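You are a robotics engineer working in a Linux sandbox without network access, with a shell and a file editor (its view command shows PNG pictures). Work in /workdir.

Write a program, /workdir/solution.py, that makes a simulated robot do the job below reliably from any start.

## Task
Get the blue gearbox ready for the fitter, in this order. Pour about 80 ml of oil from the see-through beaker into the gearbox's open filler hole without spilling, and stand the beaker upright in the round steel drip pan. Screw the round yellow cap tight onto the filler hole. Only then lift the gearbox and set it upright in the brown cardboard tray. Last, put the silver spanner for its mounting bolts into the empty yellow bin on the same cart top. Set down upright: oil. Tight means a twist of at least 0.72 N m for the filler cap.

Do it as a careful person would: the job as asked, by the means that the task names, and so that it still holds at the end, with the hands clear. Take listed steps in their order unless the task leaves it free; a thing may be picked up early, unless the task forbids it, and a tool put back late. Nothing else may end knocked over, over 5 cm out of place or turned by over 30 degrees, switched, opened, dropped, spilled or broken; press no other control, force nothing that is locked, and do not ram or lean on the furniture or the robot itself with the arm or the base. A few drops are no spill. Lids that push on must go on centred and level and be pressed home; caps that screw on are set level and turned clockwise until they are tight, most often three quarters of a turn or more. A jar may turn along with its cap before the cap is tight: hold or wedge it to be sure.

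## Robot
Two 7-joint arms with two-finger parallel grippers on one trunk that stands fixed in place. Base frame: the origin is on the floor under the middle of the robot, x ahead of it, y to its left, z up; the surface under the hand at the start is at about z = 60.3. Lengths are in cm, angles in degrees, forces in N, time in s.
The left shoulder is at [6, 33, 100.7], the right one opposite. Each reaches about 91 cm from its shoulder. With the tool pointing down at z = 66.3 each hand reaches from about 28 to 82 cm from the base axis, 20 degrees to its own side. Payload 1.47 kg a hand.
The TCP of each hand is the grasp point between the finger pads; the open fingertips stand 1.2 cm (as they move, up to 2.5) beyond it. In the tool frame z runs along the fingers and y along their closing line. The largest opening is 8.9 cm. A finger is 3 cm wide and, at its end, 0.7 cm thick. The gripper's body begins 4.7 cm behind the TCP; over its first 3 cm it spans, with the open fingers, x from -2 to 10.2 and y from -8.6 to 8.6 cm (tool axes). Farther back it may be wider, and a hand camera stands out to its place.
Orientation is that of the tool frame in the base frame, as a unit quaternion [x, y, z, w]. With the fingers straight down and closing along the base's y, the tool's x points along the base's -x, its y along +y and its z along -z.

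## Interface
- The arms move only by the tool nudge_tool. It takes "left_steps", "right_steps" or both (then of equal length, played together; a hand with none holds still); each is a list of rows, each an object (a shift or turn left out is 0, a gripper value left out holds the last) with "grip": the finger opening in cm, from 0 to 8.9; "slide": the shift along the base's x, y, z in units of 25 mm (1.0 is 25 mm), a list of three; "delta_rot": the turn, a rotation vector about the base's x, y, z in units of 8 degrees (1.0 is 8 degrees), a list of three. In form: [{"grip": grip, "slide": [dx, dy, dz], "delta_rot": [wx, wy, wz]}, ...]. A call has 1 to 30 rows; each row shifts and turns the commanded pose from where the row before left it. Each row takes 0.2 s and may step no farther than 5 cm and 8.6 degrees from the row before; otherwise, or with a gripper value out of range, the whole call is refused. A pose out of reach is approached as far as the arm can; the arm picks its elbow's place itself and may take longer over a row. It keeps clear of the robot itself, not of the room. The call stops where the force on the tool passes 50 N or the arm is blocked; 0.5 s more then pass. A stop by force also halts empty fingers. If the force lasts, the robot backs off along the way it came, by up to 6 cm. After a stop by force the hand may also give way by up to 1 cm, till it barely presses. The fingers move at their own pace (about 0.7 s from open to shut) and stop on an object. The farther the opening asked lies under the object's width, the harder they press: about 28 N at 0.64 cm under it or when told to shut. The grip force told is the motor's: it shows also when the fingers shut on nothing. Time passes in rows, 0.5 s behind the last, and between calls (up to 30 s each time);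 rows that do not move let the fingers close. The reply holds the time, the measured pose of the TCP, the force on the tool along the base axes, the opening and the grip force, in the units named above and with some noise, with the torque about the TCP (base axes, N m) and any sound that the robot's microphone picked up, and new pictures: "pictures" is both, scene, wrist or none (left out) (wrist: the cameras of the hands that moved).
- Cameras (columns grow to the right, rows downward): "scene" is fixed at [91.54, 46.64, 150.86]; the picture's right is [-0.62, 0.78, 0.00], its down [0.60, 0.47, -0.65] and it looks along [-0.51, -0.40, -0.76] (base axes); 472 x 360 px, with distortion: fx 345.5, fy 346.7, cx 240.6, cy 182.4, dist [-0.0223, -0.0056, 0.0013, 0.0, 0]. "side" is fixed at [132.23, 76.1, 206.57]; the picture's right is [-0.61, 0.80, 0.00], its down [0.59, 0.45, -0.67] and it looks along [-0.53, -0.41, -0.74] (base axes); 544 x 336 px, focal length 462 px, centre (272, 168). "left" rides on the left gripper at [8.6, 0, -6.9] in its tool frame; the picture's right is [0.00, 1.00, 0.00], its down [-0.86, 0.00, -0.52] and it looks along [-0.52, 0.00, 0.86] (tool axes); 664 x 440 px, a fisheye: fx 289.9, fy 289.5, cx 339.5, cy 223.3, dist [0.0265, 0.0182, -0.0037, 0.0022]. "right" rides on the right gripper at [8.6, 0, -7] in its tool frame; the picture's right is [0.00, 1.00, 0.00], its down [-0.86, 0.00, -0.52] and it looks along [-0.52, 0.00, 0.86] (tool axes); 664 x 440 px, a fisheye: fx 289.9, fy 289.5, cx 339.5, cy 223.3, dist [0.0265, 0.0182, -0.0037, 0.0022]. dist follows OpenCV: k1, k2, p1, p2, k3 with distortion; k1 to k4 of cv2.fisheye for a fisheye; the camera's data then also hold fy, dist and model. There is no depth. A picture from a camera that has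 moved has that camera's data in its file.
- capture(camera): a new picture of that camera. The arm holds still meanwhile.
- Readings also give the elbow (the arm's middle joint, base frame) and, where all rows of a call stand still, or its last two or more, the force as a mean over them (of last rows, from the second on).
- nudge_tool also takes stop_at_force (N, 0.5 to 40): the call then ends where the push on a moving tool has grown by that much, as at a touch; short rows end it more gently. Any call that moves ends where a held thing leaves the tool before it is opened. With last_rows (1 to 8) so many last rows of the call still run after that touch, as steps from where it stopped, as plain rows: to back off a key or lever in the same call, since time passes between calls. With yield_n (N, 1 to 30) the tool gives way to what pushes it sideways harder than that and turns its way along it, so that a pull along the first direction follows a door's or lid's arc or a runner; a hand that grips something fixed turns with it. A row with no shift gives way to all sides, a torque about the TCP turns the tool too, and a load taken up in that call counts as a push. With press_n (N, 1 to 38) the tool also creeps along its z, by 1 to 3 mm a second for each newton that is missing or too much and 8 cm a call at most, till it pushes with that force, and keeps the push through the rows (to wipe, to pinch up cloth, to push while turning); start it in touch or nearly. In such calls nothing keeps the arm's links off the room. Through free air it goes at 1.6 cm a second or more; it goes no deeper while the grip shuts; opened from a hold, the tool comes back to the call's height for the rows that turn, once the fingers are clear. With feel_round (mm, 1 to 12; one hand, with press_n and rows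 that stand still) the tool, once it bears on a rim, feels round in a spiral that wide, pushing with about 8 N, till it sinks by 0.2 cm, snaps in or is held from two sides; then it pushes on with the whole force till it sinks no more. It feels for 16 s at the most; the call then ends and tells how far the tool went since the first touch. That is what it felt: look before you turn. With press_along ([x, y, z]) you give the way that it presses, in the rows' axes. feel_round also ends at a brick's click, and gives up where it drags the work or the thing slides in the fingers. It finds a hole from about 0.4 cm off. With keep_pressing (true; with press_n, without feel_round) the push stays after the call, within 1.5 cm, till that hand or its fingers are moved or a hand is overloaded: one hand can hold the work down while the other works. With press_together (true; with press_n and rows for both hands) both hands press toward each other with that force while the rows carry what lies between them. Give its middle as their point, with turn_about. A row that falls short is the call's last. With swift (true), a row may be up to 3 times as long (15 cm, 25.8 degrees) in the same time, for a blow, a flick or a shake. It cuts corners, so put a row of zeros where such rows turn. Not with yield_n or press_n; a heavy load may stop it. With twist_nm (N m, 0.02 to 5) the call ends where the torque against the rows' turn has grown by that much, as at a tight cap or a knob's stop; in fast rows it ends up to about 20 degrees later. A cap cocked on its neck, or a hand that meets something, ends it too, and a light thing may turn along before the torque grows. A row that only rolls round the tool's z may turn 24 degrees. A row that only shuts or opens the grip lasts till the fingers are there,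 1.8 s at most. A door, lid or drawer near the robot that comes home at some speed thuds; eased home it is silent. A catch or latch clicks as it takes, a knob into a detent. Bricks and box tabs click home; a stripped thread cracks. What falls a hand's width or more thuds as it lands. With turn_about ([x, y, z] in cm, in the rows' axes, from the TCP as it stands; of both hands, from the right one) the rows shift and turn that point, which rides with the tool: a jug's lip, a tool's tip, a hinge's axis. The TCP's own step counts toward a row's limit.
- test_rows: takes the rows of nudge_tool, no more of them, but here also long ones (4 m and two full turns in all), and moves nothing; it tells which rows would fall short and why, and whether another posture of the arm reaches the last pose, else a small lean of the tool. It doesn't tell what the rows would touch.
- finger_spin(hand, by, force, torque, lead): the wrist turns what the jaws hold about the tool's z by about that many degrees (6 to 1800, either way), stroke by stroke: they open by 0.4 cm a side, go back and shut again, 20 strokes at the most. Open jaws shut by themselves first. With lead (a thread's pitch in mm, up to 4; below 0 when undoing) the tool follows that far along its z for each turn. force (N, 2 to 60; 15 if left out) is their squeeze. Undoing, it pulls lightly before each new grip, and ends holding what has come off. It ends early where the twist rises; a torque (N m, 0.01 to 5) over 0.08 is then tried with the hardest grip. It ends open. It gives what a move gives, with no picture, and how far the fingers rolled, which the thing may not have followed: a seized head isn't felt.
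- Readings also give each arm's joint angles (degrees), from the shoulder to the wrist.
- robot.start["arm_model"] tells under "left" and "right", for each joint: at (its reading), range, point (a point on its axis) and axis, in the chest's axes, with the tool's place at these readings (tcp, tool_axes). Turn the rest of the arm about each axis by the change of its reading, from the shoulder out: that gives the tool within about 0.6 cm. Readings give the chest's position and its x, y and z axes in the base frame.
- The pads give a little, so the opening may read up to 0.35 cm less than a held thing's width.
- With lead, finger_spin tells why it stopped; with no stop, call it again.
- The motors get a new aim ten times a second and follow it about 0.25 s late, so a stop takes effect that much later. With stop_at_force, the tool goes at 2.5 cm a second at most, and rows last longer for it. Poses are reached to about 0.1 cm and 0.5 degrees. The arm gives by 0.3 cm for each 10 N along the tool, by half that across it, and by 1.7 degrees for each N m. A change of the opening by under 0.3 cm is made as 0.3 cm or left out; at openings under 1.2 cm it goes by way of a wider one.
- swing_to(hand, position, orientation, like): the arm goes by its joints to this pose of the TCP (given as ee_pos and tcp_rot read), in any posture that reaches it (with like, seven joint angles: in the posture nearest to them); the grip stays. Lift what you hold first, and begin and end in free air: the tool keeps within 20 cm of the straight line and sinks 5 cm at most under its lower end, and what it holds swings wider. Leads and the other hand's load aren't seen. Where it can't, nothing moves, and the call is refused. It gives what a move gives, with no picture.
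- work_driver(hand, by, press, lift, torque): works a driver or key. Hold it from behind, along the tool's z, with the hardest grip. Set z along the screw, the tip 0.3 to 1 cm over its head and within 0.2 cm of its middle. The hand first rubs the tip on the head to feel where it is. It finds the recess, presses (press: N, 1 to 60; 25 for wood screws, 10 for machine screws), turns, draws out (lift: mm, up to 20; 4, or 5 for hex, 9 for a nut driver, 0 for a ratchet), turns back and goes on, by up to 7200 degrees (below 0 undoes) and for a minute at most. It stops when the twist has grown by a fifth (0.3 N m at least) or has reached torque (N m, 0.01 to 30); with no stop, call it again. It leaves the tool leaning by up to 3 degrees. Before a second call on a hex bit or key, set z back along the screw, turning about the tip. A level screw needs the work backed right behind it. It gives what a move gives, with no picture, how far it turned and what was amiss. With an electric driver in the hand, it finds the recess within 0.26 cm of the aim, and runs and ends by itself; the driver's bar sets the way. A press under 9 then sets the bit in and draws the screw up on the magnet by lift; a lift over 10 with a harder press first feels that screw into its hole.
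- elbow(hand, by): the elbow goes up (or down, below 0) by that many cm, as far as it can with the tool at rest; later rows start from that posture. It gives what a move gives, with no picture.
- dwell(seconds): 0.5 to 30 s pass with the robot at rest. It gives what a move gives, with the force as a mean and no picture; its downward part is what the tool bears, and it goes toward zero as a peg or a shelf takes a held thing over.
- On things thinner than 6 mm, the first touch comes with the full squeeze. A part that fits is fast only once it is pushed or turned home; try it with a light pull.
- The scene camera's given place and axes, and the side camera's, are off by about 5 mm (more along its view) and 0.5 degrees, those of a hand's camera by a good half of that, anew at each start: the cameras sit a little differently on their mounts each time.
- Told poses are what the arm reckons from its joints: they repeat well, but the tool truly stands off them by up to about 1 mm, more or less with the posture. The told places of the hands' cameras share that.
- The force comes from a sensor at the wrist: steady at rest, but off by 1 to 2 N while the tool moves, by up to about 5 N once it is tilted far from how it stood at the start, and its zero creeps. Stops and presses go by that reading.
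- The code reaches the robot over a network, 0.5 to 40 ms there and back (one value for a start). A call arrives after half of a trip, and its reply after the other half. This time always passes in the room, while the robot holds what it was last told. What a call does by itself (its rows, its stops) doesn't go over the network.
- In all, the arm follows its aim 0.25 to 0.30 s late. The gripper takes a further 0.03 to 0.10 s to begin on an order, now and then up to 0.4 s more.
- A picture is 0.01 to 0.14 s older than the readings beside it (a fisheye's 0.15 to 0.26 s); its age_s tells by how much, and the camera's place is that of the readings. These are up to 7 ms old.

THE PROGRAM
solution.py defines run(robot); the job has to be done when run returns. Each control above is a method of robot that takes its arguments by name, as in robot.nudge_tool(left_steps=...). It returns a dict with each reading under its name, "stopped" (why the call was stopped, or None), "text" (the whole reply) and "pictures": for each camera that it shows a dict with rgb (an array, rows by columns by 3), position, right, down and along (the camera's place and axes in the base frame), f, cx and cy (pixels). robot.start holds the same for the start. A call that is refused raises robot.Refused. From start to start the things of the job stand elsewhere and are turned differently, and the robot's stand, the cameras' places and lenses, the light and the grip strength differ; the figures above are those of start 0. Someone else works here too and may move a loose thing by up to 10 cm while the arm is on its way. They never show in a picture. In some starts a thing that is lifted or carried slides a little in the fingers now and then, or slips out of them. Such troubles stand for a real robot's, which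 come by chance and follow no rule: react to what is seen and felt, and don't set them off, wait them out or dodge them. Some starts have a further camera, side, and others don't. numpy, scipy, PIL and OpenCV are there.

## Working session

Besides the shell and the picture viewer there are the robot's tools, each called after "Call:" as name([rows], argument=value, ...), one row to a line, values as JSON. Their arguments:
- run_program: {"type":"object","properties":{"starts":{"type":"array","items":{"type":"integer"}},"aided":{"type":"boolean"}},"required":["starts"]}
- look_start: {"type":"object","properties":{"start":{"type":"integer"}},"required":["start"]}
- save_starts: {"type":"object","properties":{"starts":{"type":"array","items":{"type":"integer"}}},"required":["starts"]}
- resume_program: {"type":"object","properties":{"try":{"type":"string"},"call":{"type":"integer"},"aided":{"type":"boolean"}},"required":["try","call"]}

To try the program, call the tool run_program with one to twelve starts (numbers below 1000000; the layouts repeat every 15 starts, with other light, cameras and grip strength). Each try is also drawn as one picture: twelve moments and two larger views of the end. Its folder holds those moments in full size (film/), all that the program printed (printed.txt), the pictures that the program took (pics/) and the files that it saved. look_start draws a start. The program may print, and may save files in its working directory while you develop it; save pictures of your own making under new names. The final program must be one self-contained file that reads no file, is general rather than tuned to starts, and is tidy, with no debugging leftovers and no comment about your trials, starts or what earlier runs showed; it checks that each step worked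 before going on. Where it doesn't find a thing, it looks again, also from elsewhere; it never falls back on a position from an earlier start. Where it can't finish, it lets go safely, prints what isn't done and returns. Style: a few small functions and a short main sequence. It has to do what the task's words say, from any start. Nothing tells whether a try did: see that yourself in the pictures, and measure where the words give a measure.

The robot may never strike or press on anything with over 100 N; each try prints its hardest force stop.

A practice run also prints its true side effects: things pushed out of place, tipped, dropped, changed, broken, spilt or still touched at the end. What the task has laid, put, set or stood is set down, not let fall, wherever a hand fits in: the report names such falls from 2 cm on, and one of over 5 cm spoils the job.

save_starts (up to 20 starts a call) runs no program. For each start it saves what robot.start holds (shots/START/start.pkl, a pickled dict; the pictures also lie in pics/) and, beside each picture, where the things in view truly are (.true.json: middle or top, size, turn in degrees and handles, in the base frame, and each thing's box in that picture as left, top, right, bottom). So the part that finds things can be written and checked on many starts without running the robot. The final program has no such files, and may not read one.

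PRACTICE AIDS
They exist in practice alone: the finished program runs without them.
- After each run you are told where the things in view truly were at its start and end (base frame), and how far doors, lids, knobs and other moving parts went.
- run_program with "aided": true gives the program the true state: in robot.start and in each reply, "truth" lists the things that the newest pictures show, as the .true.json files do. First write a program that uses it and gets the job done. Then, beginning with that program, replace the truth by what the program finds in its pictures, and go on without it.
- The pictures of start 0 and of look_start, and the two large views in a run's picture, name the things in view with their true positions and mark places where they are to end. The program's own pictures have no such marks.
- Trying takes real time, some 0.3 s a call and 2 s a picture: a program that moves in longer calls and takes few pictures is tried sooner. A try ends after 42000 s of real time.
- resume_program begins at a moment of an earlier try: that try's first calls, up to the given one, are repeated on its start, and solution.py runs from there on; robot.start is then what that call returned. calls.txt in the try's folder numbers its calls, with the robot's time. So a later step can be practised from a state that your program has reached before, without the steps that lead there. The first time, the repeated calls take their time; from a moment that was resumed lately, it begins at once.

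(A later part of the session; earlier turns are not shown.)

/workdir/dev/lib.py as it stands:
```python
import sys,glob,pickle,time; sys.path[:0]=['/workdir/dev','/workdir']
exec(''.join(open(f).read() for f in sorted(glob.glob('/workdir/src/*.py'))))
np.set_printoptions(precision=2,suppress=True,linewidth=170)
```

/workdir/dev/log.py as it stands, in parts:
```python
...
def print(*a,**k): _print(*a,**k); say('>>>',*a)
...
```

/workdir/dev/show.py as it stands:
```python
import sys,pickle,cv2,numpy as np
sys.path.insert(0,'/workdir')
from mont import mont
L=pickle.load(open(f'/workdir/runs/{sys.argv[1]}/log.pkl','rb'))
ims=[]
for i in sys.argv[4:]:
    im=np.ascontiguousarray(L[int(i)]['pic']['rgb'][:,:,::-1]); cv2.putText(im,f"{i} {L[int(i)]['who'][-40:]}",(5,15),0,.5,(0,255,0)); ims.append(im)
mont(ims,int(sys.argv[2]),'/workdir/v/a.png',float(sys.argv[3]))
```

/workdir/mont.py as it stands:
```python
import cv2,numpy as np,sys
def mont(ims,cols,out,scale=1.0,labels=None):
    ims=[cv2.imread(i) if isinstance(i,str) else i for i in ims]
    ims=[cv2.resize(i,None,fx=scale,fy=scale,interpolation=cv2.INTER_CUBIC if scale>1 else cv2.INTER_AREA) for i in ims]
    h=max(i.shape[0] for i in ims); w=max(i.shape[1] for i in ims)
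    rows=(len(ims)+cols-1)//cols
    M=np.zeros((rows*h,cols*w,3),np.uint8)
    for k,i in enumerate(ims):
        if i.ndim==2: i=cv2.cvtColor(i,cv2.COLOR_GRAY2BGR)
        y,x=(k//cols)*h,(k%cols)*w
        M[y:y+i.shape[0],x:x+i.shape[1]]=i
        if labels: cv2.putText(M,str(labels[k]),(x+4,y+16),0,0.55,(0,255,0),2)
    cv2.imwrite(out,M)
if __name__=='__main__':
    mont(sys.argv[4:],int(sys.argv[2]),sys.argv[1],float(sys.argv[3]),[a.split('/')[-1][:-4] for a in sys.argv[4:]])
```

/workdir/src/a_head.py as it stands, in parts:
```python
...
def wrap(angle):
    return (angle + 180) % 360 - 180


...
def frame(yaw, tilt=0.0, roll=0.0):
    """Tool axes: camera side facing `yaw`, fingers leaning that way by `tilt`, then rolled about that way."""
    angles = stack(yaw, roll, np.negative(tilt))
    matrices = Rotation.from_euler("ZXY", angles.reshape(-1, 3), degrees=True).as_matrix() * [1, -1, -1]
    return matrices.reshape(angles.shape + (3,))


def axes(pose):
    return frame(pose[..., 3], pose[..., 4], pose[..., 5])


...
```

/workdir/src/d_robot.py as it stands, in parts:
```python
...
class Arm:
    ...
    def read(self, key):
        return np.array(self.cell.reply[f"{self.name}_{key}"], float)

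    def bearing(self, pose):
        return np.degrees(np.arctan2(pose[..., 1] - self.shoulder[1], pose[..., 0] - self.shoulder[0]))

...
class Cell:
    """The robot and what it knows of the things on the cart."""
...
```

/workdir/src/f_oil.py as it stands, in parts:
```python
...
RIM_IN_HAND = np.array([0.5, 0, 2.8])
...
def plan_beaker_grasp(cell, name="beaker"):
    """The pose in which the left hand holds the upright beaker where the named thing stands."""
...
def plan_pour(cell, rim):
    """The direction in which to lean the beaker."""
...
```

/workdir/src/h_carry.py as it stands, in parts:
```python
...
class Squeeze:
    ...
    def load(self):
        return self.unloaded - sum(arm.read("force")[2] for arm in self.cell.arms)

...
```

```bash
cd /workdir; cat > dev/t_bk.py <<'EOF'
exec(open('/workdir/dev/lib.py').read())
for s in sys.argv[1:]:
    L=pickle.load(open(f'/workdir/runs/{s}/log.pkl','rb')); print(s)
    for i,l in enumerate(L):
        if 'pour_oil' in l['who'] and l['width']<8 and 'beaker' in l['raw']:
            b=l['raw']['beaker']; p=l['pose']; A=axes(p)@frame(0,45).T
            print(i,l['who'][9:40],'lean %.0f'%(45-p[4]),'true tilt',b['tilt'],'yaw-hand %.0f'%wrap(b['yaw']-p[3]),'centre in hand',(np.array(b['centre'])-p[:3])@A,'w',l['width'])
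EOF
python3 dev/t_bk.py 015_start0 015_start6 015_start2 015_start10 015_start4| cut -c1-160; python3 dev/show.py 015_start0 3 0.6 18 19 20 21 23 24
```

```text
015_start0
18 measure_oil lean -0 true tilt 0 yaw-hand -173 centre in hand [ 0.48 -0.05 -3.13] w 6.96
19 pour/peek lean 0 true tilt 2 yaw-hand -176 centre in hand [ 0.56 -0.05 -3.24] w 6.84
20 pour lean 50 true tilt 55 yaw-hand 180 centre in hand [ 0.43 -0.05 -3.95] w 6.76
21 measure_oil lean 0 true tilt 4 yaw-hand -180 centre in hand [ 1.41 -0.02 -3.84] w 6.76
22 pour/peek lean -1 true tilt 5 yaw-hand -180 centre in hand [ 1.46 -0.03 -3.75] w 6.76
23 pour lean 56 true tilt 52 yaw-hand 180 centre in hand [ 1.38  0.03 -3.79] w 6.76
24 measure_oil lean 0 true tilt 4 yaw-hand 180 centre in hand [ 1.44  0.04 -3.76] w 6.76
25 pour/peek lean -0 true tilt 0 yaw-hand -180 centre in hand [ 1.04 -0.04 -4.07] w 6.76
26 pour lean 56 true tilt 56 yaw-hand 180 centre in hand [ 1.03 -0.05 -4.  ] w 6.76
27 measure_oil lean 1 true tilt 0 yaw-hand -180 centre in hand [ 1.07 -0.01 -4.01] w 6.76
28 pour/peek lean -0 true tilt 1 yaw-hand 180 centre in hand [ 1.09  0.   -4.04] w 6.76
29 pour lean 59 true tilt 58 yaw-hand -179 centre in hand [ 1.03 -0.04 -3.95] w 6.76
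30 measure_oil lean -0 true tilt 5 yaw-hand -180 centre in hand [ 1.51 -0.02 -3.9 ] w 6.76
31 stand_beaker/peek lean 0 true tilt 5 yaw-hand -180 centre in hand [ 1.52  0.01 -3.93] w 6.76
32 stand_beaker lean -0 true tilt 5 yaw-hand 180 centre in hand [ 1.5   0.02 -3.9 ] w 6.76
015_start6
18 measure_oil lean 0 true tilt 0 yaw-hand 115 centre in hand [ 0.35  0.01 -3.14] w 6.96
19 pour/peek lean -0 true tilt 1 yaw-hand 111 centre in hand [ 0.55  0.02 -3.31] w 6.8
20 pour lean 48 true tilt 47 yaw-hand 104 centre in hand [ 0.95  0.   -3.33] w 6.77
21 measure_oil lean -0 true tilt 5 yaw-hand 109 centre in hand [ 1.25 -0.02 -3.23] w 6.77
22 pour/peek lean -0 true tilt 5 yaw-hand 109 centre in hand [ 1.31 -0.07 -3.29] w 6.77
23 pour lean 51 true tilt 46 yaw-hand 104 centre in hand [ 1.26 -0.04 -3.24] w 6.77
24 measure_oil lean -0 true tilt 6 yaw-hand 109 centre in hand [ 1.37  0.01 -3.23] w 6.77
25 pour/peek lean -0 true tilt 6 yaw-hand 109 centre in hand [ 1.35  0.02 -3.24] w 6.77
26 pour lean 52 true tilt 51 yaw-hand 102 centre in hand [ 0.9   0.04 -3.44] w 6.77
27 measure_oil lean 0 true tilt 1 yaw-hand 108 centre in hand [ 0.91 -0.02 -3.47] w 6.77
28 pour/peek lean -0 true tilt 2 yaw-hand 108 centre in hand [ 0.9   0.03 -3.46] w 6.77
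29 measure_oil lean -0 true tilt 2 yaw-hand 108 centre in hand [ 0.9   0.03 -3.46] w 6.77
30 pour/peek lean 0 true tilt 1 yaw-hand 108 centre in hand [ 0.97  0.02 -3.5 ] w 6.77
31 measure_oil lean 0 true tilt 1 yaw-hand 108 centre in hand [ 0.92 -0.06 -3.5 ] w 6.77
32 pour/peek lean -0 true tilt 1 yaw-hand 108 centre in hand [ 0.97  0.   -3.49] w 6.77
41 measure_oil lean -0 true tilt 0 yaw-hand 100 centre in hand [ 0.57  0.04 -3.24] w 6.96
42 pour/peek lean 0 true tilt 3 yaw-hand 108 centre in hand [ 0.74  0.1  -3.41] w 6.72
51 measure_oil lean -0 true tilt 1 yaw-hand 106 centre in hand [ 0.44  0.04 -3.14] w 6.77
52 pour/peek lean -0 true tilt 2 yaw-hand 107 centre in hand [ 0.25  0.04 -3.28] w 6.77
61 measure_oil lean -0 true tilt 0 yaw-hand 117 centre in hand [ 0.34 -0.04 -3.19] w 6.96
62 pour/peek lean -0 true tilt 1 yaw-hand 113 centre in hand [ 0.45 -0.04 -3.27] w 6.88
63 pour lean 58 true tilt 59 yaw-hand 103 centre in hand [ 0.38 -0.11 -3.3 ] w 6.88
64 measure_oil lean -0 true tilt 2 yaw-hand 111 centre in hand [ 0.56 -0.02 -3.33] w 6.8
65 stand_beaker/peek lean 0 true tilt 2 yaw-hand 111 centre in hand [ 0.54 -0.08 -3.34] w 6.8
66 stand_beaker/peek lean -0 true tilt 2 yaw-hand 111 centre in hand [ 0.53 -0.03 -3.28] w 6.8
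67 stand_beaker/peek lean 0 true tilt 2 yaw-hand 111 centre in hand [ 0.55 -0.01 -3.27] w 6.8
68 stand_beaker lean 0 true tilt 2 yaw-hand 111 centre in hand [ 0.55 -0.11 -3.25] w 6.8
015_start2
18 measure_oil lean 0 true tilt 1 yaw-hand 179 centre in hand [ 0.49  0.03 -3.25] w 6.71
19 pour/peek lean -0 true tilt 1 yaw-hand 180 centre in hand [ 0.46  0.07 -3.25] w 6.71
20 pour lean 55 true tilt 55 yaw-hand 179 centre in hand [ 0.45  0.14 -3.21] w 6.71
21 measure_oil lean -0 true tilt 1 yaw-hand 179 centre in hand [ 0.51  0.09 -3.23] w 6.76
22 stand_beaker/peek lean 0 true tilt 1 yaw-hand 179 centre in hand [ 0.42  0.13 -3.26] w 6.76
23 stand_beaker lean 0 true tilt 1 yaw-hand 179 centre in hand [ 0.4   0.12 -3.27] w 6.76
015_start10
18 measure_oil lean 0 true tilt 2 yaw-hand -143 centre in hand [ 0.5  -0.04 -3.25] w 6.76
19 pour/peek lean -0 true tilt 1 yaw-hand -143 centre in hand [ 0.56 -0.03 -3.22] w 6.76
20 pour lean 54 true tilt 55 yaw-hand -127 centre in hand [ 0.52 -0.08 -3.23] w 6.76
21 measure_oil lean 0 true tilt 2 yaw-hand -143 centre in hand [ 0.58 -0.06 -3.31] w 6.76
22 stand_beaker/peek lean -0 true tilt 4 yaw-hand -144 centre in hand [ 0.16 -0.08 -3.51] w 6.76
23 stand_beaker lean -0 true tilt 4 yaw-hand -143 centre in hand [ 0.15 -0.06 -3.52] w 6.76
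015_start4
18 measure_oil lean -0 true tilt 0 yaw-hand -138 centre in hand [ 0.47 -0.01 -3.12] w 6.92
27 measure_oil lean 0 true tilt 0 yaw-hand -144 centre in hand [ 0.49 -0.01 -3.23] w 6.72
36 measure_oil lean -0 true tilt 0 yaw-hand -139 centre in hand [ 0.44 -0.03 -3.25] w 6.88
45 measure_oil lean 0 true tilt 0 yaw-hand -135 centre in hand [ 0.37 -0.02 -3.1 ] w 7.0
46 pour/peek lean -0 true tilt 0 yaw-hand -135 centre in hand [ 0.25  0.06 -3.13] w 7.0
47 measure_oil lean -0 true tilt 0 yaw-hand -135 centre in hand [ 0.25  0.06 -3.12] w 7.0
48 pour/peek lean 0 true tilt 0 yaw-hand -134 centre in hand [ 0.32  0.01 -3.15] w 7.0
49 measure_oil lean 0 true tilt 0 yaw-hand -134 centre in hand [ 0.32  0.01 -3.15] w 7.0
50 pour/peek lean -0 true tilt 0 yaw-hand -134 centre in hand [ 0.26  0.03 -3.14] w 7.0
51 pour lean 54 true tilt 54 yaw-hand -121 centre in hand [ 0.32  0.03 -3.16] w 7.0
52 measure_oil lean -0 true tilt 0 yaw-hand -135 centre in hand [ 0.31  0.01 -3.18] w 7.0
53 pour/peek lean -0 true tilt 0 yaw-hand -135 centre in hand [ 0.26  0.05 -3.21] w 7.0
54 pour lean 63 true tilt 63 yaw-hand -114 centre in hand [ 0.35  0.05 -3.18] w 7.0
55 measure_oil lean -0 true tilt 0 yaw-hand -135 centre in hand [ 0.32  0.04 -3.15] w 7.0
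56 stand_beaker/peek lean -0 true tilt 1 yaw-hand -135 centre in hand [ 0.35 -0.02 -3.1 ] w 7.0
```

View /workdir/v/a.png

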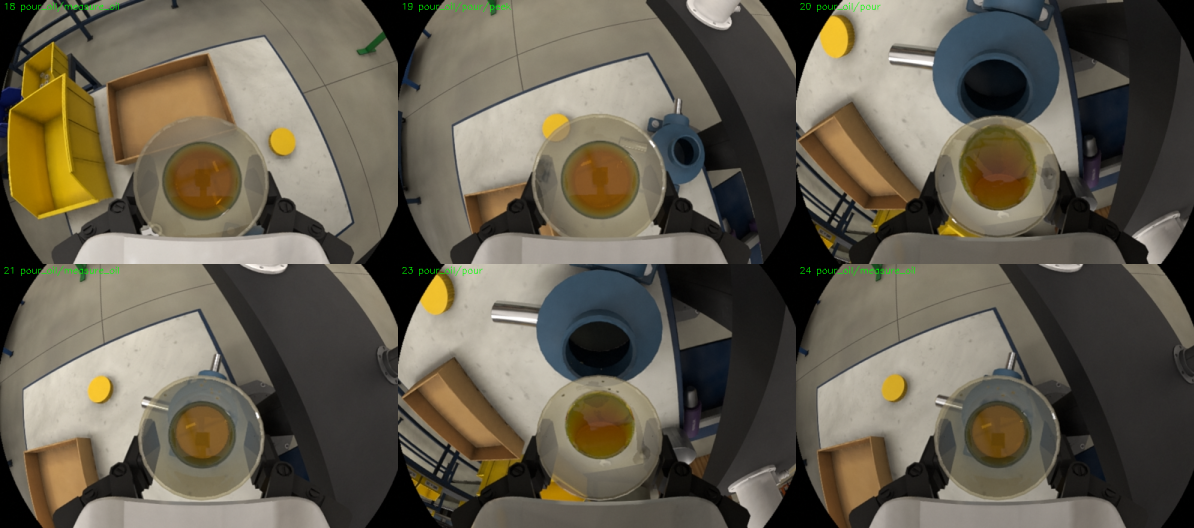

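```bash
cd /workdir; grep -h "FIND pan.*stand_beaker\|FIND beaker.*stand_beaker" runs/015_start*/log.txt | cut -c1-150; grep "FIND pan.*stand_beaker" runs/015_start{4,5,6}/log.txt | cut -c1-170; cat > dev/show2.py <<'EOF'
import sys,pickle,cv2,numpy as np
sys.path.insert(0,'/workdir')
from mont import mont
ims=[]; C={}
for a in sys.argv[3:]:
    r,i=a.split(':'); run,st=r.split('_')
    if r not in C: C[r]=pickle.load(open(f'/workdir/runs/{int(run):03d}_start{st}/log.pkl','rb'))
    l=C[r][int(i)]
    im=np.ascontiguousarray(l['pic']['rgb'][:,:,::-1]); cv2.putText(im,f"{a} {l['who'][-40:]}",(5,15),0,.5,(0,255,0)); ims.append(im)
mont(ims,int(sys.argv[1]),'/workdir/v/a.png',float(sys.argv[2]))
EOF
python3 dev/show2.py 3 0.6 15_4:56 15_6:65 15_6:66 15_6:67 15_2:22 15_10:22
```

```text
  FIND pan pour_oil/stand_beaker/peek/relocate/find v31 z86 err [-0.23 -0.04  0.  ] sure 1.09 (0.2s)
  FIND beaker pour_oil/stand_beaker/relocate/find v33 z86 err [-0.13 -0.14  0.  ] sure 1.50 (0.3s)
  FIND pan pour_oil/stand_beaker/relocate/find v33 z86 err [-0.24 -0.01  0.  ] sure 1.79 (0.2s)
  FIND pan pour_oil/stand_beaker/peek/relocate/find v28 z86 err [-0.21 -0.08  0.  ] sure 0.90 (0.2s)
  FIND beaker pour_oil/stand_beaker/relocate/find v30 z86 err [-0.04 -0.02  0.  ] sure 1.78 (0.3s)
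  FIND pan pour_oil/stand_beaker/relocate/find v30 z86 err [-0.15 -0.03  0.  ] sure 1.82 (0.2s)
  FIND pan pour_oil/stand_beaker/peek/relocate/find v22 z86 err [-0.13 -0.14  0.  ] sure 1.04 (0.2s)
  FIND beaker pour_oil/stand_beaker/relocate/find v24 z86 err [-0.07 -0.08  0.  ] sure 1.71 (0.4s)
  FIND pan pour_oil/stand_beaker/relocate/find v24 z86 err [-0.17 -0.18  0.  ] sure 1.71 (0.2s)
  FIND pan pour_oil/stand_beaker/peek/relocate/find v41 z86 err [-0.13 -0.11  0.  ] sure 1.13 (0.3s)
  FIND beaker pour_oil/stand_beaker/relocate/find v43 z86 err [ 0.13 -0.07  0.  ] sure 1.75 (0.3s)
  FIND pan pour_oil/stand_beaker/relocate/find v43 z86 err [ 0.02 -0.09  0.  ] sure 1.80 (0.2s)
  FIND pan pour_oil/stand_beaker/peek/relocate/find v22 z86 err [-0.22 -0.09  0.  ] sure 1.05 (0.3s)
  FIND beaker pour_oil/stand_beaker/relocate/find v24 z86 err [-0.11 -0.06  0.  ] sure 1.75 (0.3s)
  FIND pan pour_oil/stand_beaker/relocate/find v24 z86 err [-0.21 -0.11  0.  ] sure 1.76 (0.2s)
  FIND pan pour_oil/stand_beaker/peek/relocate/find v56 z86 err [ 8.13 -5.06  0.  ] sure 0.83 (0.2s)
  FIND pan pour_oil/stand_beaker/peek/relocate/find v22 z86 err [-8.73  7.3   0.  ] sure 0.78 (0.3s)
  FIND pan pour_oil/stand_beaker/peek/relocate/find v35 z86 err [-0.27 -0.05  0.  ] sure 1.03 (0.2s)
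  FIND beaker pour_oil/stand_beaker/relocate/find v37 z86 err [-0.13  0.05  0.  ] sure 1.84 (0.3s)
  FIND pan pour_oil/stand_beaker/relocate/find v37 z86 err [-0.21 -0.03  0.  ] sure 1.73 (0.2s)
  FIND pan pour_oil/stand_beaker/peek/relocate/find v65 z86 err [12.14 -6.4   0.  ] sure 1.38 (0.2s)
  FIND pan pour_oil/stand_beaker/peek/relocate/find v66 z86 err [-0.05 -0.2   0.  ] sure 1.60 (0.3s)
  FIND pan pour_oil/stand_beaker/peek/relocate/find v67 z86 err [12.3  -6.55  0.  ] sure 1.28 (0.3s)
  FIND beaker pour_oil/stand_beaker/relocate/find v69 z86 err [-0.04 -0.14  0.  ] sure 1.46 (0.3s)
  FIND pan pour_oil/stand_beaker/relocate/find v69 z86 err [-0.15 -0.12  0.  ] sure 1.22 (0.2s)
  FIND pan pour_oil/stand_beaker/peek/relocate/find v28 z86 err [0.02 0.17 0.  ] sure 1.16 (0.2s)
  FIND beaker pour_oil/stand_beaker/relocate/find v30 z86 err [0.05 0.14 0.  ] sure 1.93 (0.2s)
  FIND pan pour_oil/stand_beaker/relocate/find v30 z86 err [0.04 0.13 0.  ] sure 1.77 (0.2s)
  FIND pan pour_oil/stand_beaker/peek/relocate/find v22 z86 err [-0.09 -0.08  0.  ] sure 0.98 (0.3s)
  FIND beaker pour_oil/stand_beaker/relocate/find v24 z86 err [ 0.04 -0.01  0.  ] sure 1.77 (0.4s)
  FIND pan pour_oil/stand_beaker/relocate/find v24 z86 err [-0.03 -0.04  0.  ] sure 1.76 (0.3s)
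runs/015_start4/log.txt:  FIND pan pour_oil/stand_beaker/peek/relocate/find v56 z86 err [ 8.13 -5.06  0.  ] sure 0.83 (0.2s)
runs/015_start5/log.txt:  FIND pan pour_oil/stand_beaker/peek/relocate/find v22 z86 err [-8.73  7.3   0.  ] sure 0.78 (0.3s)
runs/015_start5/log.txt:  FIND pan pour_oil/stand_beaker/peek/relocate/find v35 z86 err [-0.27 -0.05  0.  ] sure 1.03 (0.2s)
runs/015_start5/log.txt:  FIND pan pour_oil/stand_beaker/relocate/find v37 z86 err [-0.21 -0.03  0.  ] sure 1.73 (0.2s)
runs/015_start6/log.txt:  FIND pan pour_oil/stand_beaker/peek/relocate/find v65 z86 err [12.14 -6.4   0.  ] sure 1.38 (0.2s)
runs/015_start6/log.txt:  FIND pan pour_oil/stand_beaker/peek/relocate/find v66 z86 err [-0.05 -0.2   0.  ] sure 1.60 (0.3s)
runs/015_start6/log.txt:  FIND pan pour_oil/stand_beaker/peek/relocate/find v67 z86 err [12.3  -6.55  0.  ] sure 1.28 (0.3s)
runs/015_start6/log.txt:  FIND pan pour_oil/stand_beaker/relocate/find v69 z86 err [-0.15 -0.12  0.  ] sure 1.22 (0.2s)
```

View /workdir/v/a.png

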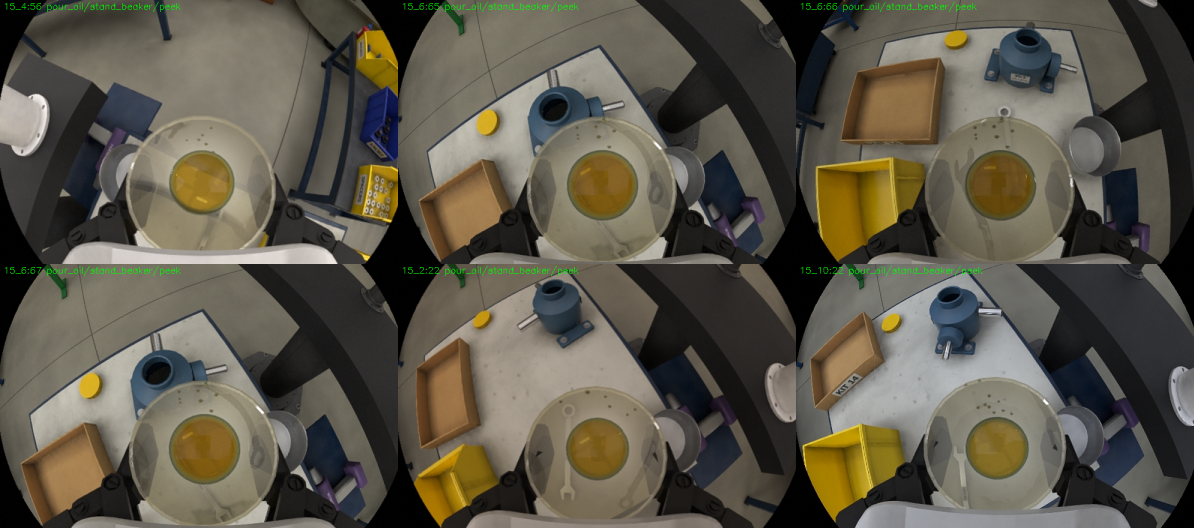

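```bash
cd /workdir; cat > dev/t_delta.py <<'EOF'
exec(open('/workdir/dev/lib.py').read())
T=pickle.load(open('/workdir/dev/truths.pkl','rb'))
class R: start={'chest position':[0,0,100.7]}
got=[]
def cheapest(c,w): got.append(c); return (c.argmin(),)
D=np.arange(-180,181,10)
def line(c,b):
    yaws=np.arange(0,360,5); d=wrap(yaws-b)
    o=''
    for x in D:
        v=c[abs(wrap(d-x)).argmin()]; o+='.' if v>=20 else ('+' if v>=10 else str(int(v)))
    return o
print('   ',''.join('|' if x%90==0 else ' ' for x in D))
for n,t in T.items():
    c=Cell(R); c.places={k:np.array(v) for k,v in t.items()}; c.places['bin'][2]+=90
    for k in ('cap','beaker','pan'): c.places[k][2]=0
    got.clear(); plan_beaker_grasp(c); plan_pour(c,RIM_IN_HAND); plan_beaker_grasp(c,'pan')
    L=c.left
    print('%2d '%n,*[line(g,L.bearing(c.places[k]))+' %3.0f,%3.0f'%tuple(c.places[k][:2]) for g,k in zip(got,('beaker','gearbox','pan'))])
EOF
python3 dev/t_delta.py
```

```text
    |        |        |        |        |
 0  .....3211111000000000000000111128....  49, -1 ....4110000000001...214...4......+...  30, -6 ...4211112...................42123...  25, 27
 1  ...421111100001112222111113211643+...  42,  9 ......1000000000001.......20123......  45, -5 ...321111112.............311111123...  30, 19
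 2  .......31110000000000000011126.......  55, -3 .....6.+3100000000000000000001.......  36,-12 ..+31111112..............611111124...  31, 28
 3  ......................621113.........  72, 22 ........31013..5.....4000000000012...  36,  3 ...3111111113...........2111111123...  38, 27
 4  ...832112111001000000000000011123+...  51,  6 ........21013.42+............21113...  27, -6 ...3211112+...............51111124...  28, 35
 5  ..................3411100011111235...  55, 17 .......12.......11113.31000001.......  50, -4 ...421111117..............21111113...  32, 32
 6  .......63111110000000000011113.......  62,  8 .......10000000111.......20123.......  49, -7 ...42111000113.........+1110111113+..  35, 14
 7  .......................63............  80, 19 ...211000000000011111.......21124....  35, -4 ...321111114.............+11111113...  32, 40
 8  .....................32111112........  65, 12 ........34.313.........110002........  40,-20 ...311111114.............211111124...  34, 30
 9  ...5332211112111111111110001111123...  48, 14 .....+1000000000001.......21113......  46, -4 ...321111112.............211111113...  31, 19
10  ...4211110001113.....7111000011113+..  43, 17 ......11.......20013.32100000015.....  38,-11 ...31111112...............21111123...  30, 26
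11  .......51110000000000000112..........  57, 35 ..........21013.421110000000015......  36,-16 ...311111113.............311111123...  31, 21
12  .............35..+1100001118.........  67,  4 .........112...............3.........  42,-22 ...31111000112.........11000011124...  39, 17
13  ...6+23262231127111000000001111236...  54, 14 ....+3100000000012431000001..........  34, -4 ...311111112.............211111123...  32, 21
14  .....921110000000000000000011124.....  55,  6 .....110000000000000000002...........  36, -9 ...311111112.............211111123...  30, 16
```

```bash
cd /workdir; for s in 0 1 2 4 5 6 7 9 10 11 12 14; do echo "== $s"; grep -B3 "TRUTH" runs/015_start$s/log.txt | grep -v "^--" | awk '/TRUTH/{print prev; print} /^#/{prev=substr($0,1,130)}' | head -8; done; grep -B4 "TRUTH gearbox" runs/014_start10/printed.txt | cut -c1-200 | head
```

```text
== 0
#159 t327 r9 fit_cap/set_cap_on/approach/travel  | R17 [29.8 -5.8 86.3 185.5 -0.2 -0.1] F[0.4 -1.1 0.6] T[0.16 0.06 0.0] w6.36 g27
   TRUTH cap [ 50.  -20.4 -90. ] -> [30.1 -5.8 75. ] z 84.8
#185 t378 r3 survey/swing swing_to | R0 [47.0 -19.1 95.0 -0.2 -0.1 0.1] F[0.0 -0.9 0.6] T[0.13 -0.01 -0.01] w8.88 g0.0 q[18 -6 1 1
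   TRUTH cap [30.1 -5.8 75. ] -> [ 50.  -20.4 -90. ] z 61.1
#213 t437 r9 fit_cap/set_cap_on/approach/travel  | R18 [29.8 -5.6 86.3 186.5 0.0 0.1] F[0.0 -0.7 0.2] T[0.1 0.0 0.0] w6.32 g27.7 q
   TRUTH cap [ 50.  -20.4 -90. ] -> [30.1 -5.7 86. ] z 84.7
#239 t488 r3 survey/swing swing_to | R0 [47.0 -19.1 95.0 -0.1 -0.1 -0.1] F[0.2 -0.6 0.3] T[0.1 0.02 0.0] w8.8 g0.0 q[17 -6 2 126 0
   TRUTH cap [29.9 -5.8 86. ] -> [ 50.1 -20.4 -94. ] z 61.1
== 1
#143 t283 r13 fit_cap/set_cap_on/approach/travel  | R19 [45.3 -5.0 86.3 175.6 -0.0 0.1] F[-0.1 -0.1 0.1] T[0.01 -0.01 0.0] w6.35 g
   TRUTH cap [ 51.4 -23.  -90. ] -> [45.5 -5.  90. ] z 84.8
#270 t492 r10 survey/swing swing_to | R0 [47.0 -19.1 95.0 0.0 0.0 -0.1] F[0.1 -0.4 -0.1] T[0.06 0.02 -0.01] w8.89 g0.1 q[17 -6 2 1
   TRUTH gearbox [45.17 -5.   92.  ] -> [64.21 -5.36 93.  ] z 71.2
#270 t492 r10 survey/swing swing_to | R0 [47.0 -19.1 95.0 0.0 0.0 -0.1] F[0.1 -0.4 -0.1] T[0.06 0.02 -0.01] w8.89 g0.1 q[17 -6 2 1
   TRUTH cap [45.2 -4.9  4. ] -> [64.2 -5.3  5. ] z 76.6
== 2
#113 t213 r13 fit_cap/set_cap_on/approach/travel  | R17 [36.2 -11.9 86.2 178.9 -0.0 0.1] F[0.3 0.5 0.0] T[-0.08 0.05 0.0] w6.32 g2
   TRUTH cap [ 58.1 -28.  -90. ] -> [ 36.5 -11.9  78. ] z 84.8
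#139 t263 r4 survey/swing swing_to | R0 [47.0 -19.1 95.0 -0.1 -0.1 0.1] F[0.1 0.7 0.4] T[-0.1 0.01 0.0] w8.79 g0.0 q[18 -6 0 126 0
   TRUTH cap [ 36.5 -12.   77. ] -> [ 58.1 -28.1 -90. ] z 61.1
#167 t318 r10 fit_cap/set_cap_on/approach/travel  | R18 [36.3 -12.0 86.3 177.3 -0.2 -0.0] F[-0.1 0.5 0.2] T[-0.07 -0.01 -0.01] w6.
   TRUTH cap [ 58.1 -28.1 -90. ] -> [ 36.6 -12.   82. ] z 84.8
#193 t368 r4 survey/swing swing_to | R0 [47.1 -19.0 95.0 0.1 0.1 -0.0] F[0.0 0.5 0.7] T[-0.08 0.0 0.0] w8.89 g0.0 q[18 -6 1 126 0 
   TRUTH cap [ 36.6 -12.1  83. ] -> [ 58.2 -28.1 -90. ] z 61.1
== 4
== 5
#175 t360 r12 fit_cap/set_cap_on/approach/travel  | R23 [50.1 -3.6 86.3 171.5 -0.1 0.1] F[-0.2 -0.4 -0.1] T[0.06 -0.05 0.02] w6.39
   TRUTH cap [ 55.  -18.3 -90. ] -> [ 50.2  -3.6 133. ] z 84.8
#201 t415 r6 survey/swing swing_to | R0 [47.0 -19.0 95.0 -0.1 -0.1 -0.0] F[-0.6 -0.5 0.4] T[0.06 -0.1 -0.01] w8.88 g0.2 q[17 -6 2 
   TRUTH cap [ 50.3  -3.5 131. ] -> [ 55.1 -18.3 -90. ] z 61.1
#229 t473 r12 fit_cap/set_cap_on/approach/travel  | R22 [50.2 -3.6 86.2 170.6 -0.1 0.2] F[-0.6 0.1 0.1] T[-0.01 -0.09 0.0] w6.36 g
   TRUTH cap [ 55.1 -18.3 -90. ] -> [ 50.5  -3.7 121. ] z 84.8
#255 t527 r3 survey/swing swing_to | R0 [47.0 -18.9 95.0 0.1 -0.0 -0.3] F[-0.5 0.2 0.0] T[-0.04 -0.08 0.0] w8.85 g0.1 q[18 -6 1 12
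   TRUTH cap [ 50.5  -3.6 120. ] -> [ 55.1 -18.3 -90. ] z 61.1
== 6
== 7
#146 t316 r13 fit_cap/set_cap_on/approach/travel  | R18 [35.2 -3.9 86.3 189.5 -0.2 0.2] F[0.0 -0.1 0.0] T[0.0 0.0 0.01] w6.37 g28.
   TRUTH cap [ 58.7 -18.  -90. ] -> [35.5 -3.9 85. ] z 84.8
#172 t367 r5 survey/swing swing_to | R0 [47.0 -19.1 95.0 -0.1 0.0 -0.1] F[0.2 -0.1 0.2] T[0.0 0.03 0.0] w8.83 g0.0 q[17 -6 2 126 0
   TRUTH cap [35.5 -3.9 87. ] -> [ 58.7 -17.9 -90. ] z 61.1
#200 t423 r12 fit_cap/set_cap_on/approach/travel  | R18 [35.2 -4.0 86.3 188.9 -0.1 -0.2] F[0.3 0.0 0.1] T[-0.01 0.05 0.01] w6.37 g
   TRUTH cap [ 58.7 -17.9 -90. ] -> [35.5 -4.  80. ] z 84.8
#226 t474 r5 survey/swing swing_to | R0 [47.0 -19.1 95.0 0.1 0.1 -0.1] F[0.2 -0.3 0.2] T[0.03 0.02 0.01] w8.87 g0.1 q[17 -6 2 126 
   TRUTH cap [35.4 -4.  82. ] -> [ 58.7 -17.9 -90. ] z 61.1
== 9
#115 t222 r14 fit_cap/set_cap_on/approach/travel  | R18 [46.4 -4.0 86.3 173.3 -0.0 0.1] F[0.1 0.2 0.2] T[-0.03 0.0 -0.01] w6.4 g27
   TRUTH cap [ 51.9 -23.  -90. ] -> [46.7 -4.  87. ] z 84.9
#141 t273 r6 survey/swing swing_to | R0 [47.0 -19.1 95.1 0.1 -0.1 -0.1] F[-0.1 0.3 0.1] T[-0.05 -0.03 0.0] w8.89 g0.1 q[18 -6 1 12
   TRUTH cap [46.7 -3.9 87. ] -> [ 51.8 -23.  -90. ] z 61.1
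#169 t330 r12 fit_cap/set_cap_on/approach/travel  | R18 [46.3 -4.0 86.4 172.7 -0.1 0.1] F[-0.3 -0.1 0.0] T[0.01 -0.07 0.0] w6.32 g
   TRUTH cap [ 51.8 -23.  -90. ] -> [46.6 -4.  93. ] z 84.9
#195 t380 r3 survey/swing swing_to | R0 [47.0 -18.9 95.1 -0.2 0.1 0.0] F[-0.1 0.3 0.2] T[-0.05 -0.03 -0.01] w8.85 g0.1 q[17 -6 2 1
   TRUTH cap [46.7 -3.9 94. ] -> [ 51.8 -22.9 -82. ] z 61.1
== 10
#114 t217 r10 fit_cap/set_cap_on/approach/travel  | R17 [37.4 -10.8 86.3 176.0 0.1 -0.1] F[-0.1 -0.2 0.1] T[0.03 -0.01 0.0] w6.37 
   TRUTH cap [ 55.  -24.7 -90. ] -> [ 37.7 -10.8  80. ] z 84.7
#140 t266 r4 survey/swing swing_to | R0 [47.1 -19.2 95.0 -0.0 0.1 0.0] F[-0.1 -0.2 0.1] T[0.01 0.0 -0.01] w8.83 g0.1 q[17 -6 2 126
   TRUTH cap [ 37.8 -10.8  80. ] -> [ 55.1 -24.7 -93. ] z 61.1
#168 t320 r11 fit_cap/set_cap_on/approach/travel  | R18 [37.5 -10.8 86.3 175.8 0.2 0.2] F[0.0 -0.3 0.0] T[0.05 0.0 0.01] w6.33 g24
   TRUTH cap [ 55.1 -24.7 -93. ] -> [ 37.8 -10.9  77. ] z 84.9
#194 t369 r3 survey/swing swing_to | R0 [47.0 -19.0 95.0 0.1 0.1 -0.0] F[-0.3 -0.3 -0.3] T[0.03 -0.05 0.0] w8.83 g0.0 q[17 -6 2 12
   TRUTH cap [ 37.8 -10.8  77. ] -> [ 55.1 -24.7 -94. ] z 61.1
== 11
#65 t107 r4 pour_oil/approach  | L7 [56.6 35.6 74.5 -41.4 45.1 0.1] F[-0.3 0.1 0.0] T[-0.01 -0.04 0.01] w8.88 g0.0 q[2 27 -14 130 
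   TRUTH bin [75.8 28.6 82. ] -> [72.5 21.4 80. ] z 66.8
== 12
== 14
#205 t417 r20 fit_cap/set_cap_on/approach/travel  | R29 [35.8 -9.8 86.2 181.5 -0.3 -0.1] F[0.0 0.2 0.4] T[-0.03 0.0 0.02] w6.37 g2
   TRUTH cap [ 55.  -13.6 -90. ] -> [36.1 -9.7 51. ] z 84.7
#230 t465 r4 survey/swing swing_to | R0 [47.0 -19.1 95.0 0.0 0.0 0.2] F[-0.2 0.1 0.4] T[-0.03 -0.03 0.01] w8.83 g0.0 q[16 -6 2 126
   TRUTH cap [36.  -9.5 53. ] -> [ 54.9 -13.6 -90. ] z 61.1
#257 t519 r17 fit_cap/set_cap_on/approach/travel  | R27 [35.7 -9.7 86.3 182.1 -0.1 0.0] F[0.0 0.5 0.4] T[-0.07 0.0 0.01] w6.39 g28
   TRUTH cap [ 54.9 -13.6 -90. ] -> [36.  -9.6 41. ] z 84.8
#282 t566 r5 survey/swing swing_to | R0 [47.0 -19.1 95.0 -0.1 0.0 -0.1] F[-0.3 -0.2 0.6] T[0.03 -0.04 0.01] w8.88 g0.1 q[17 -6 2 1
   TRUTH cap [35.9 -9.5 43. ] -> [ 54.9 -13.6 -90. ] z 61.1
#5 t13 r1 trial/grip  | R1 [42.0 -45.0 100.0 0.1 -0.0 0.0] F[-0.2 0.1 0.2] T[-0.01 -0.03 0.01] w8.87 g0.2 q[-18 -18 -1 130 0 68 -18]
#6 t18 r6 trial/travel  | R22 [38.7 -16.9 86.3 99.9 44.8 0.2] F[-0.4 -0.1 0.5] T[-0.07 -0.07 -0.03] w8.87 g0.0 q[40 -5 -36 148 53 56 -134]
  REFINE gearbox trial/refine v1 z86 err [0.38 0.03 0.16] share 0.96
#11 t24 r7 trial  | L13 [32.3 -7.4 76.9 -32.1 45.0 -0.2] F[0.0 0.4 -0.1] T[-0.06 0.0 -0.05] w8.87 g0.0 q[-60 -42 130 151 8 -31 46] | R13 [38.6 -16.9 77.0 99.8 45.0 0.2] F[-0.4 -0.1 0.6] T[-0.08 -0.06 
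   TRUTH gearbox [ 37.56 -10.75  56.  ] -> [ 38.51 -20.57  55.  ] z 66.2
--
#36 t52 r2 trial/haul dwell | L0 [34.6 -18.2 73.3 -32.2 43.1 -0.1] F[-18.4 26.8 -12.8] T[-0.76 0.61 0.27] w8.91 g20.1 q[-70 -53 137 127 6 -18 50] | R0 [39.2 -25.3 75.1 96.9 43.6 -1.1] F[17.8 -26.6 -8.
  GB [ 38.75 -20.99  54.  ] 72.8 want [ 38.51 -20.57  55.     8.  ] hands [array([   0.5,   -0.5,   -1.7, -359.2,   -1.9,   -0.1]), array([  -0.2,    0.5,    0.1, -362.1,   -1.4,   -1.1])]
#39 t57 r10 trial/haul  | L21 [40.2 -18.2 72.9 -71.3 42.0 -1.2] F[-2.4 32.0 -14.9] T[-0.07 0.7 0.03] w8.91 g19.7 q[-115 -51 155 112 -54 -39 44] | R21 [39.2 -26.6 74.8 56.2 43.9 -0.0] F[1.6 -32.5 -6.8]
#40 t58 r2 trial/haul dwell | L0 [40.2 -18.2 72.9 -71.3 42.0 -1.2] F[-2.4 31.9 -14.7] T[-0.07 0.72 0.02] w8.91 g18.9 q[-115 -51 155 112 -54 -39 44] | R0 [39.3 -26.6 74.8 56.2 43.9 -0.0] F[1.6 -32.4 -6
```

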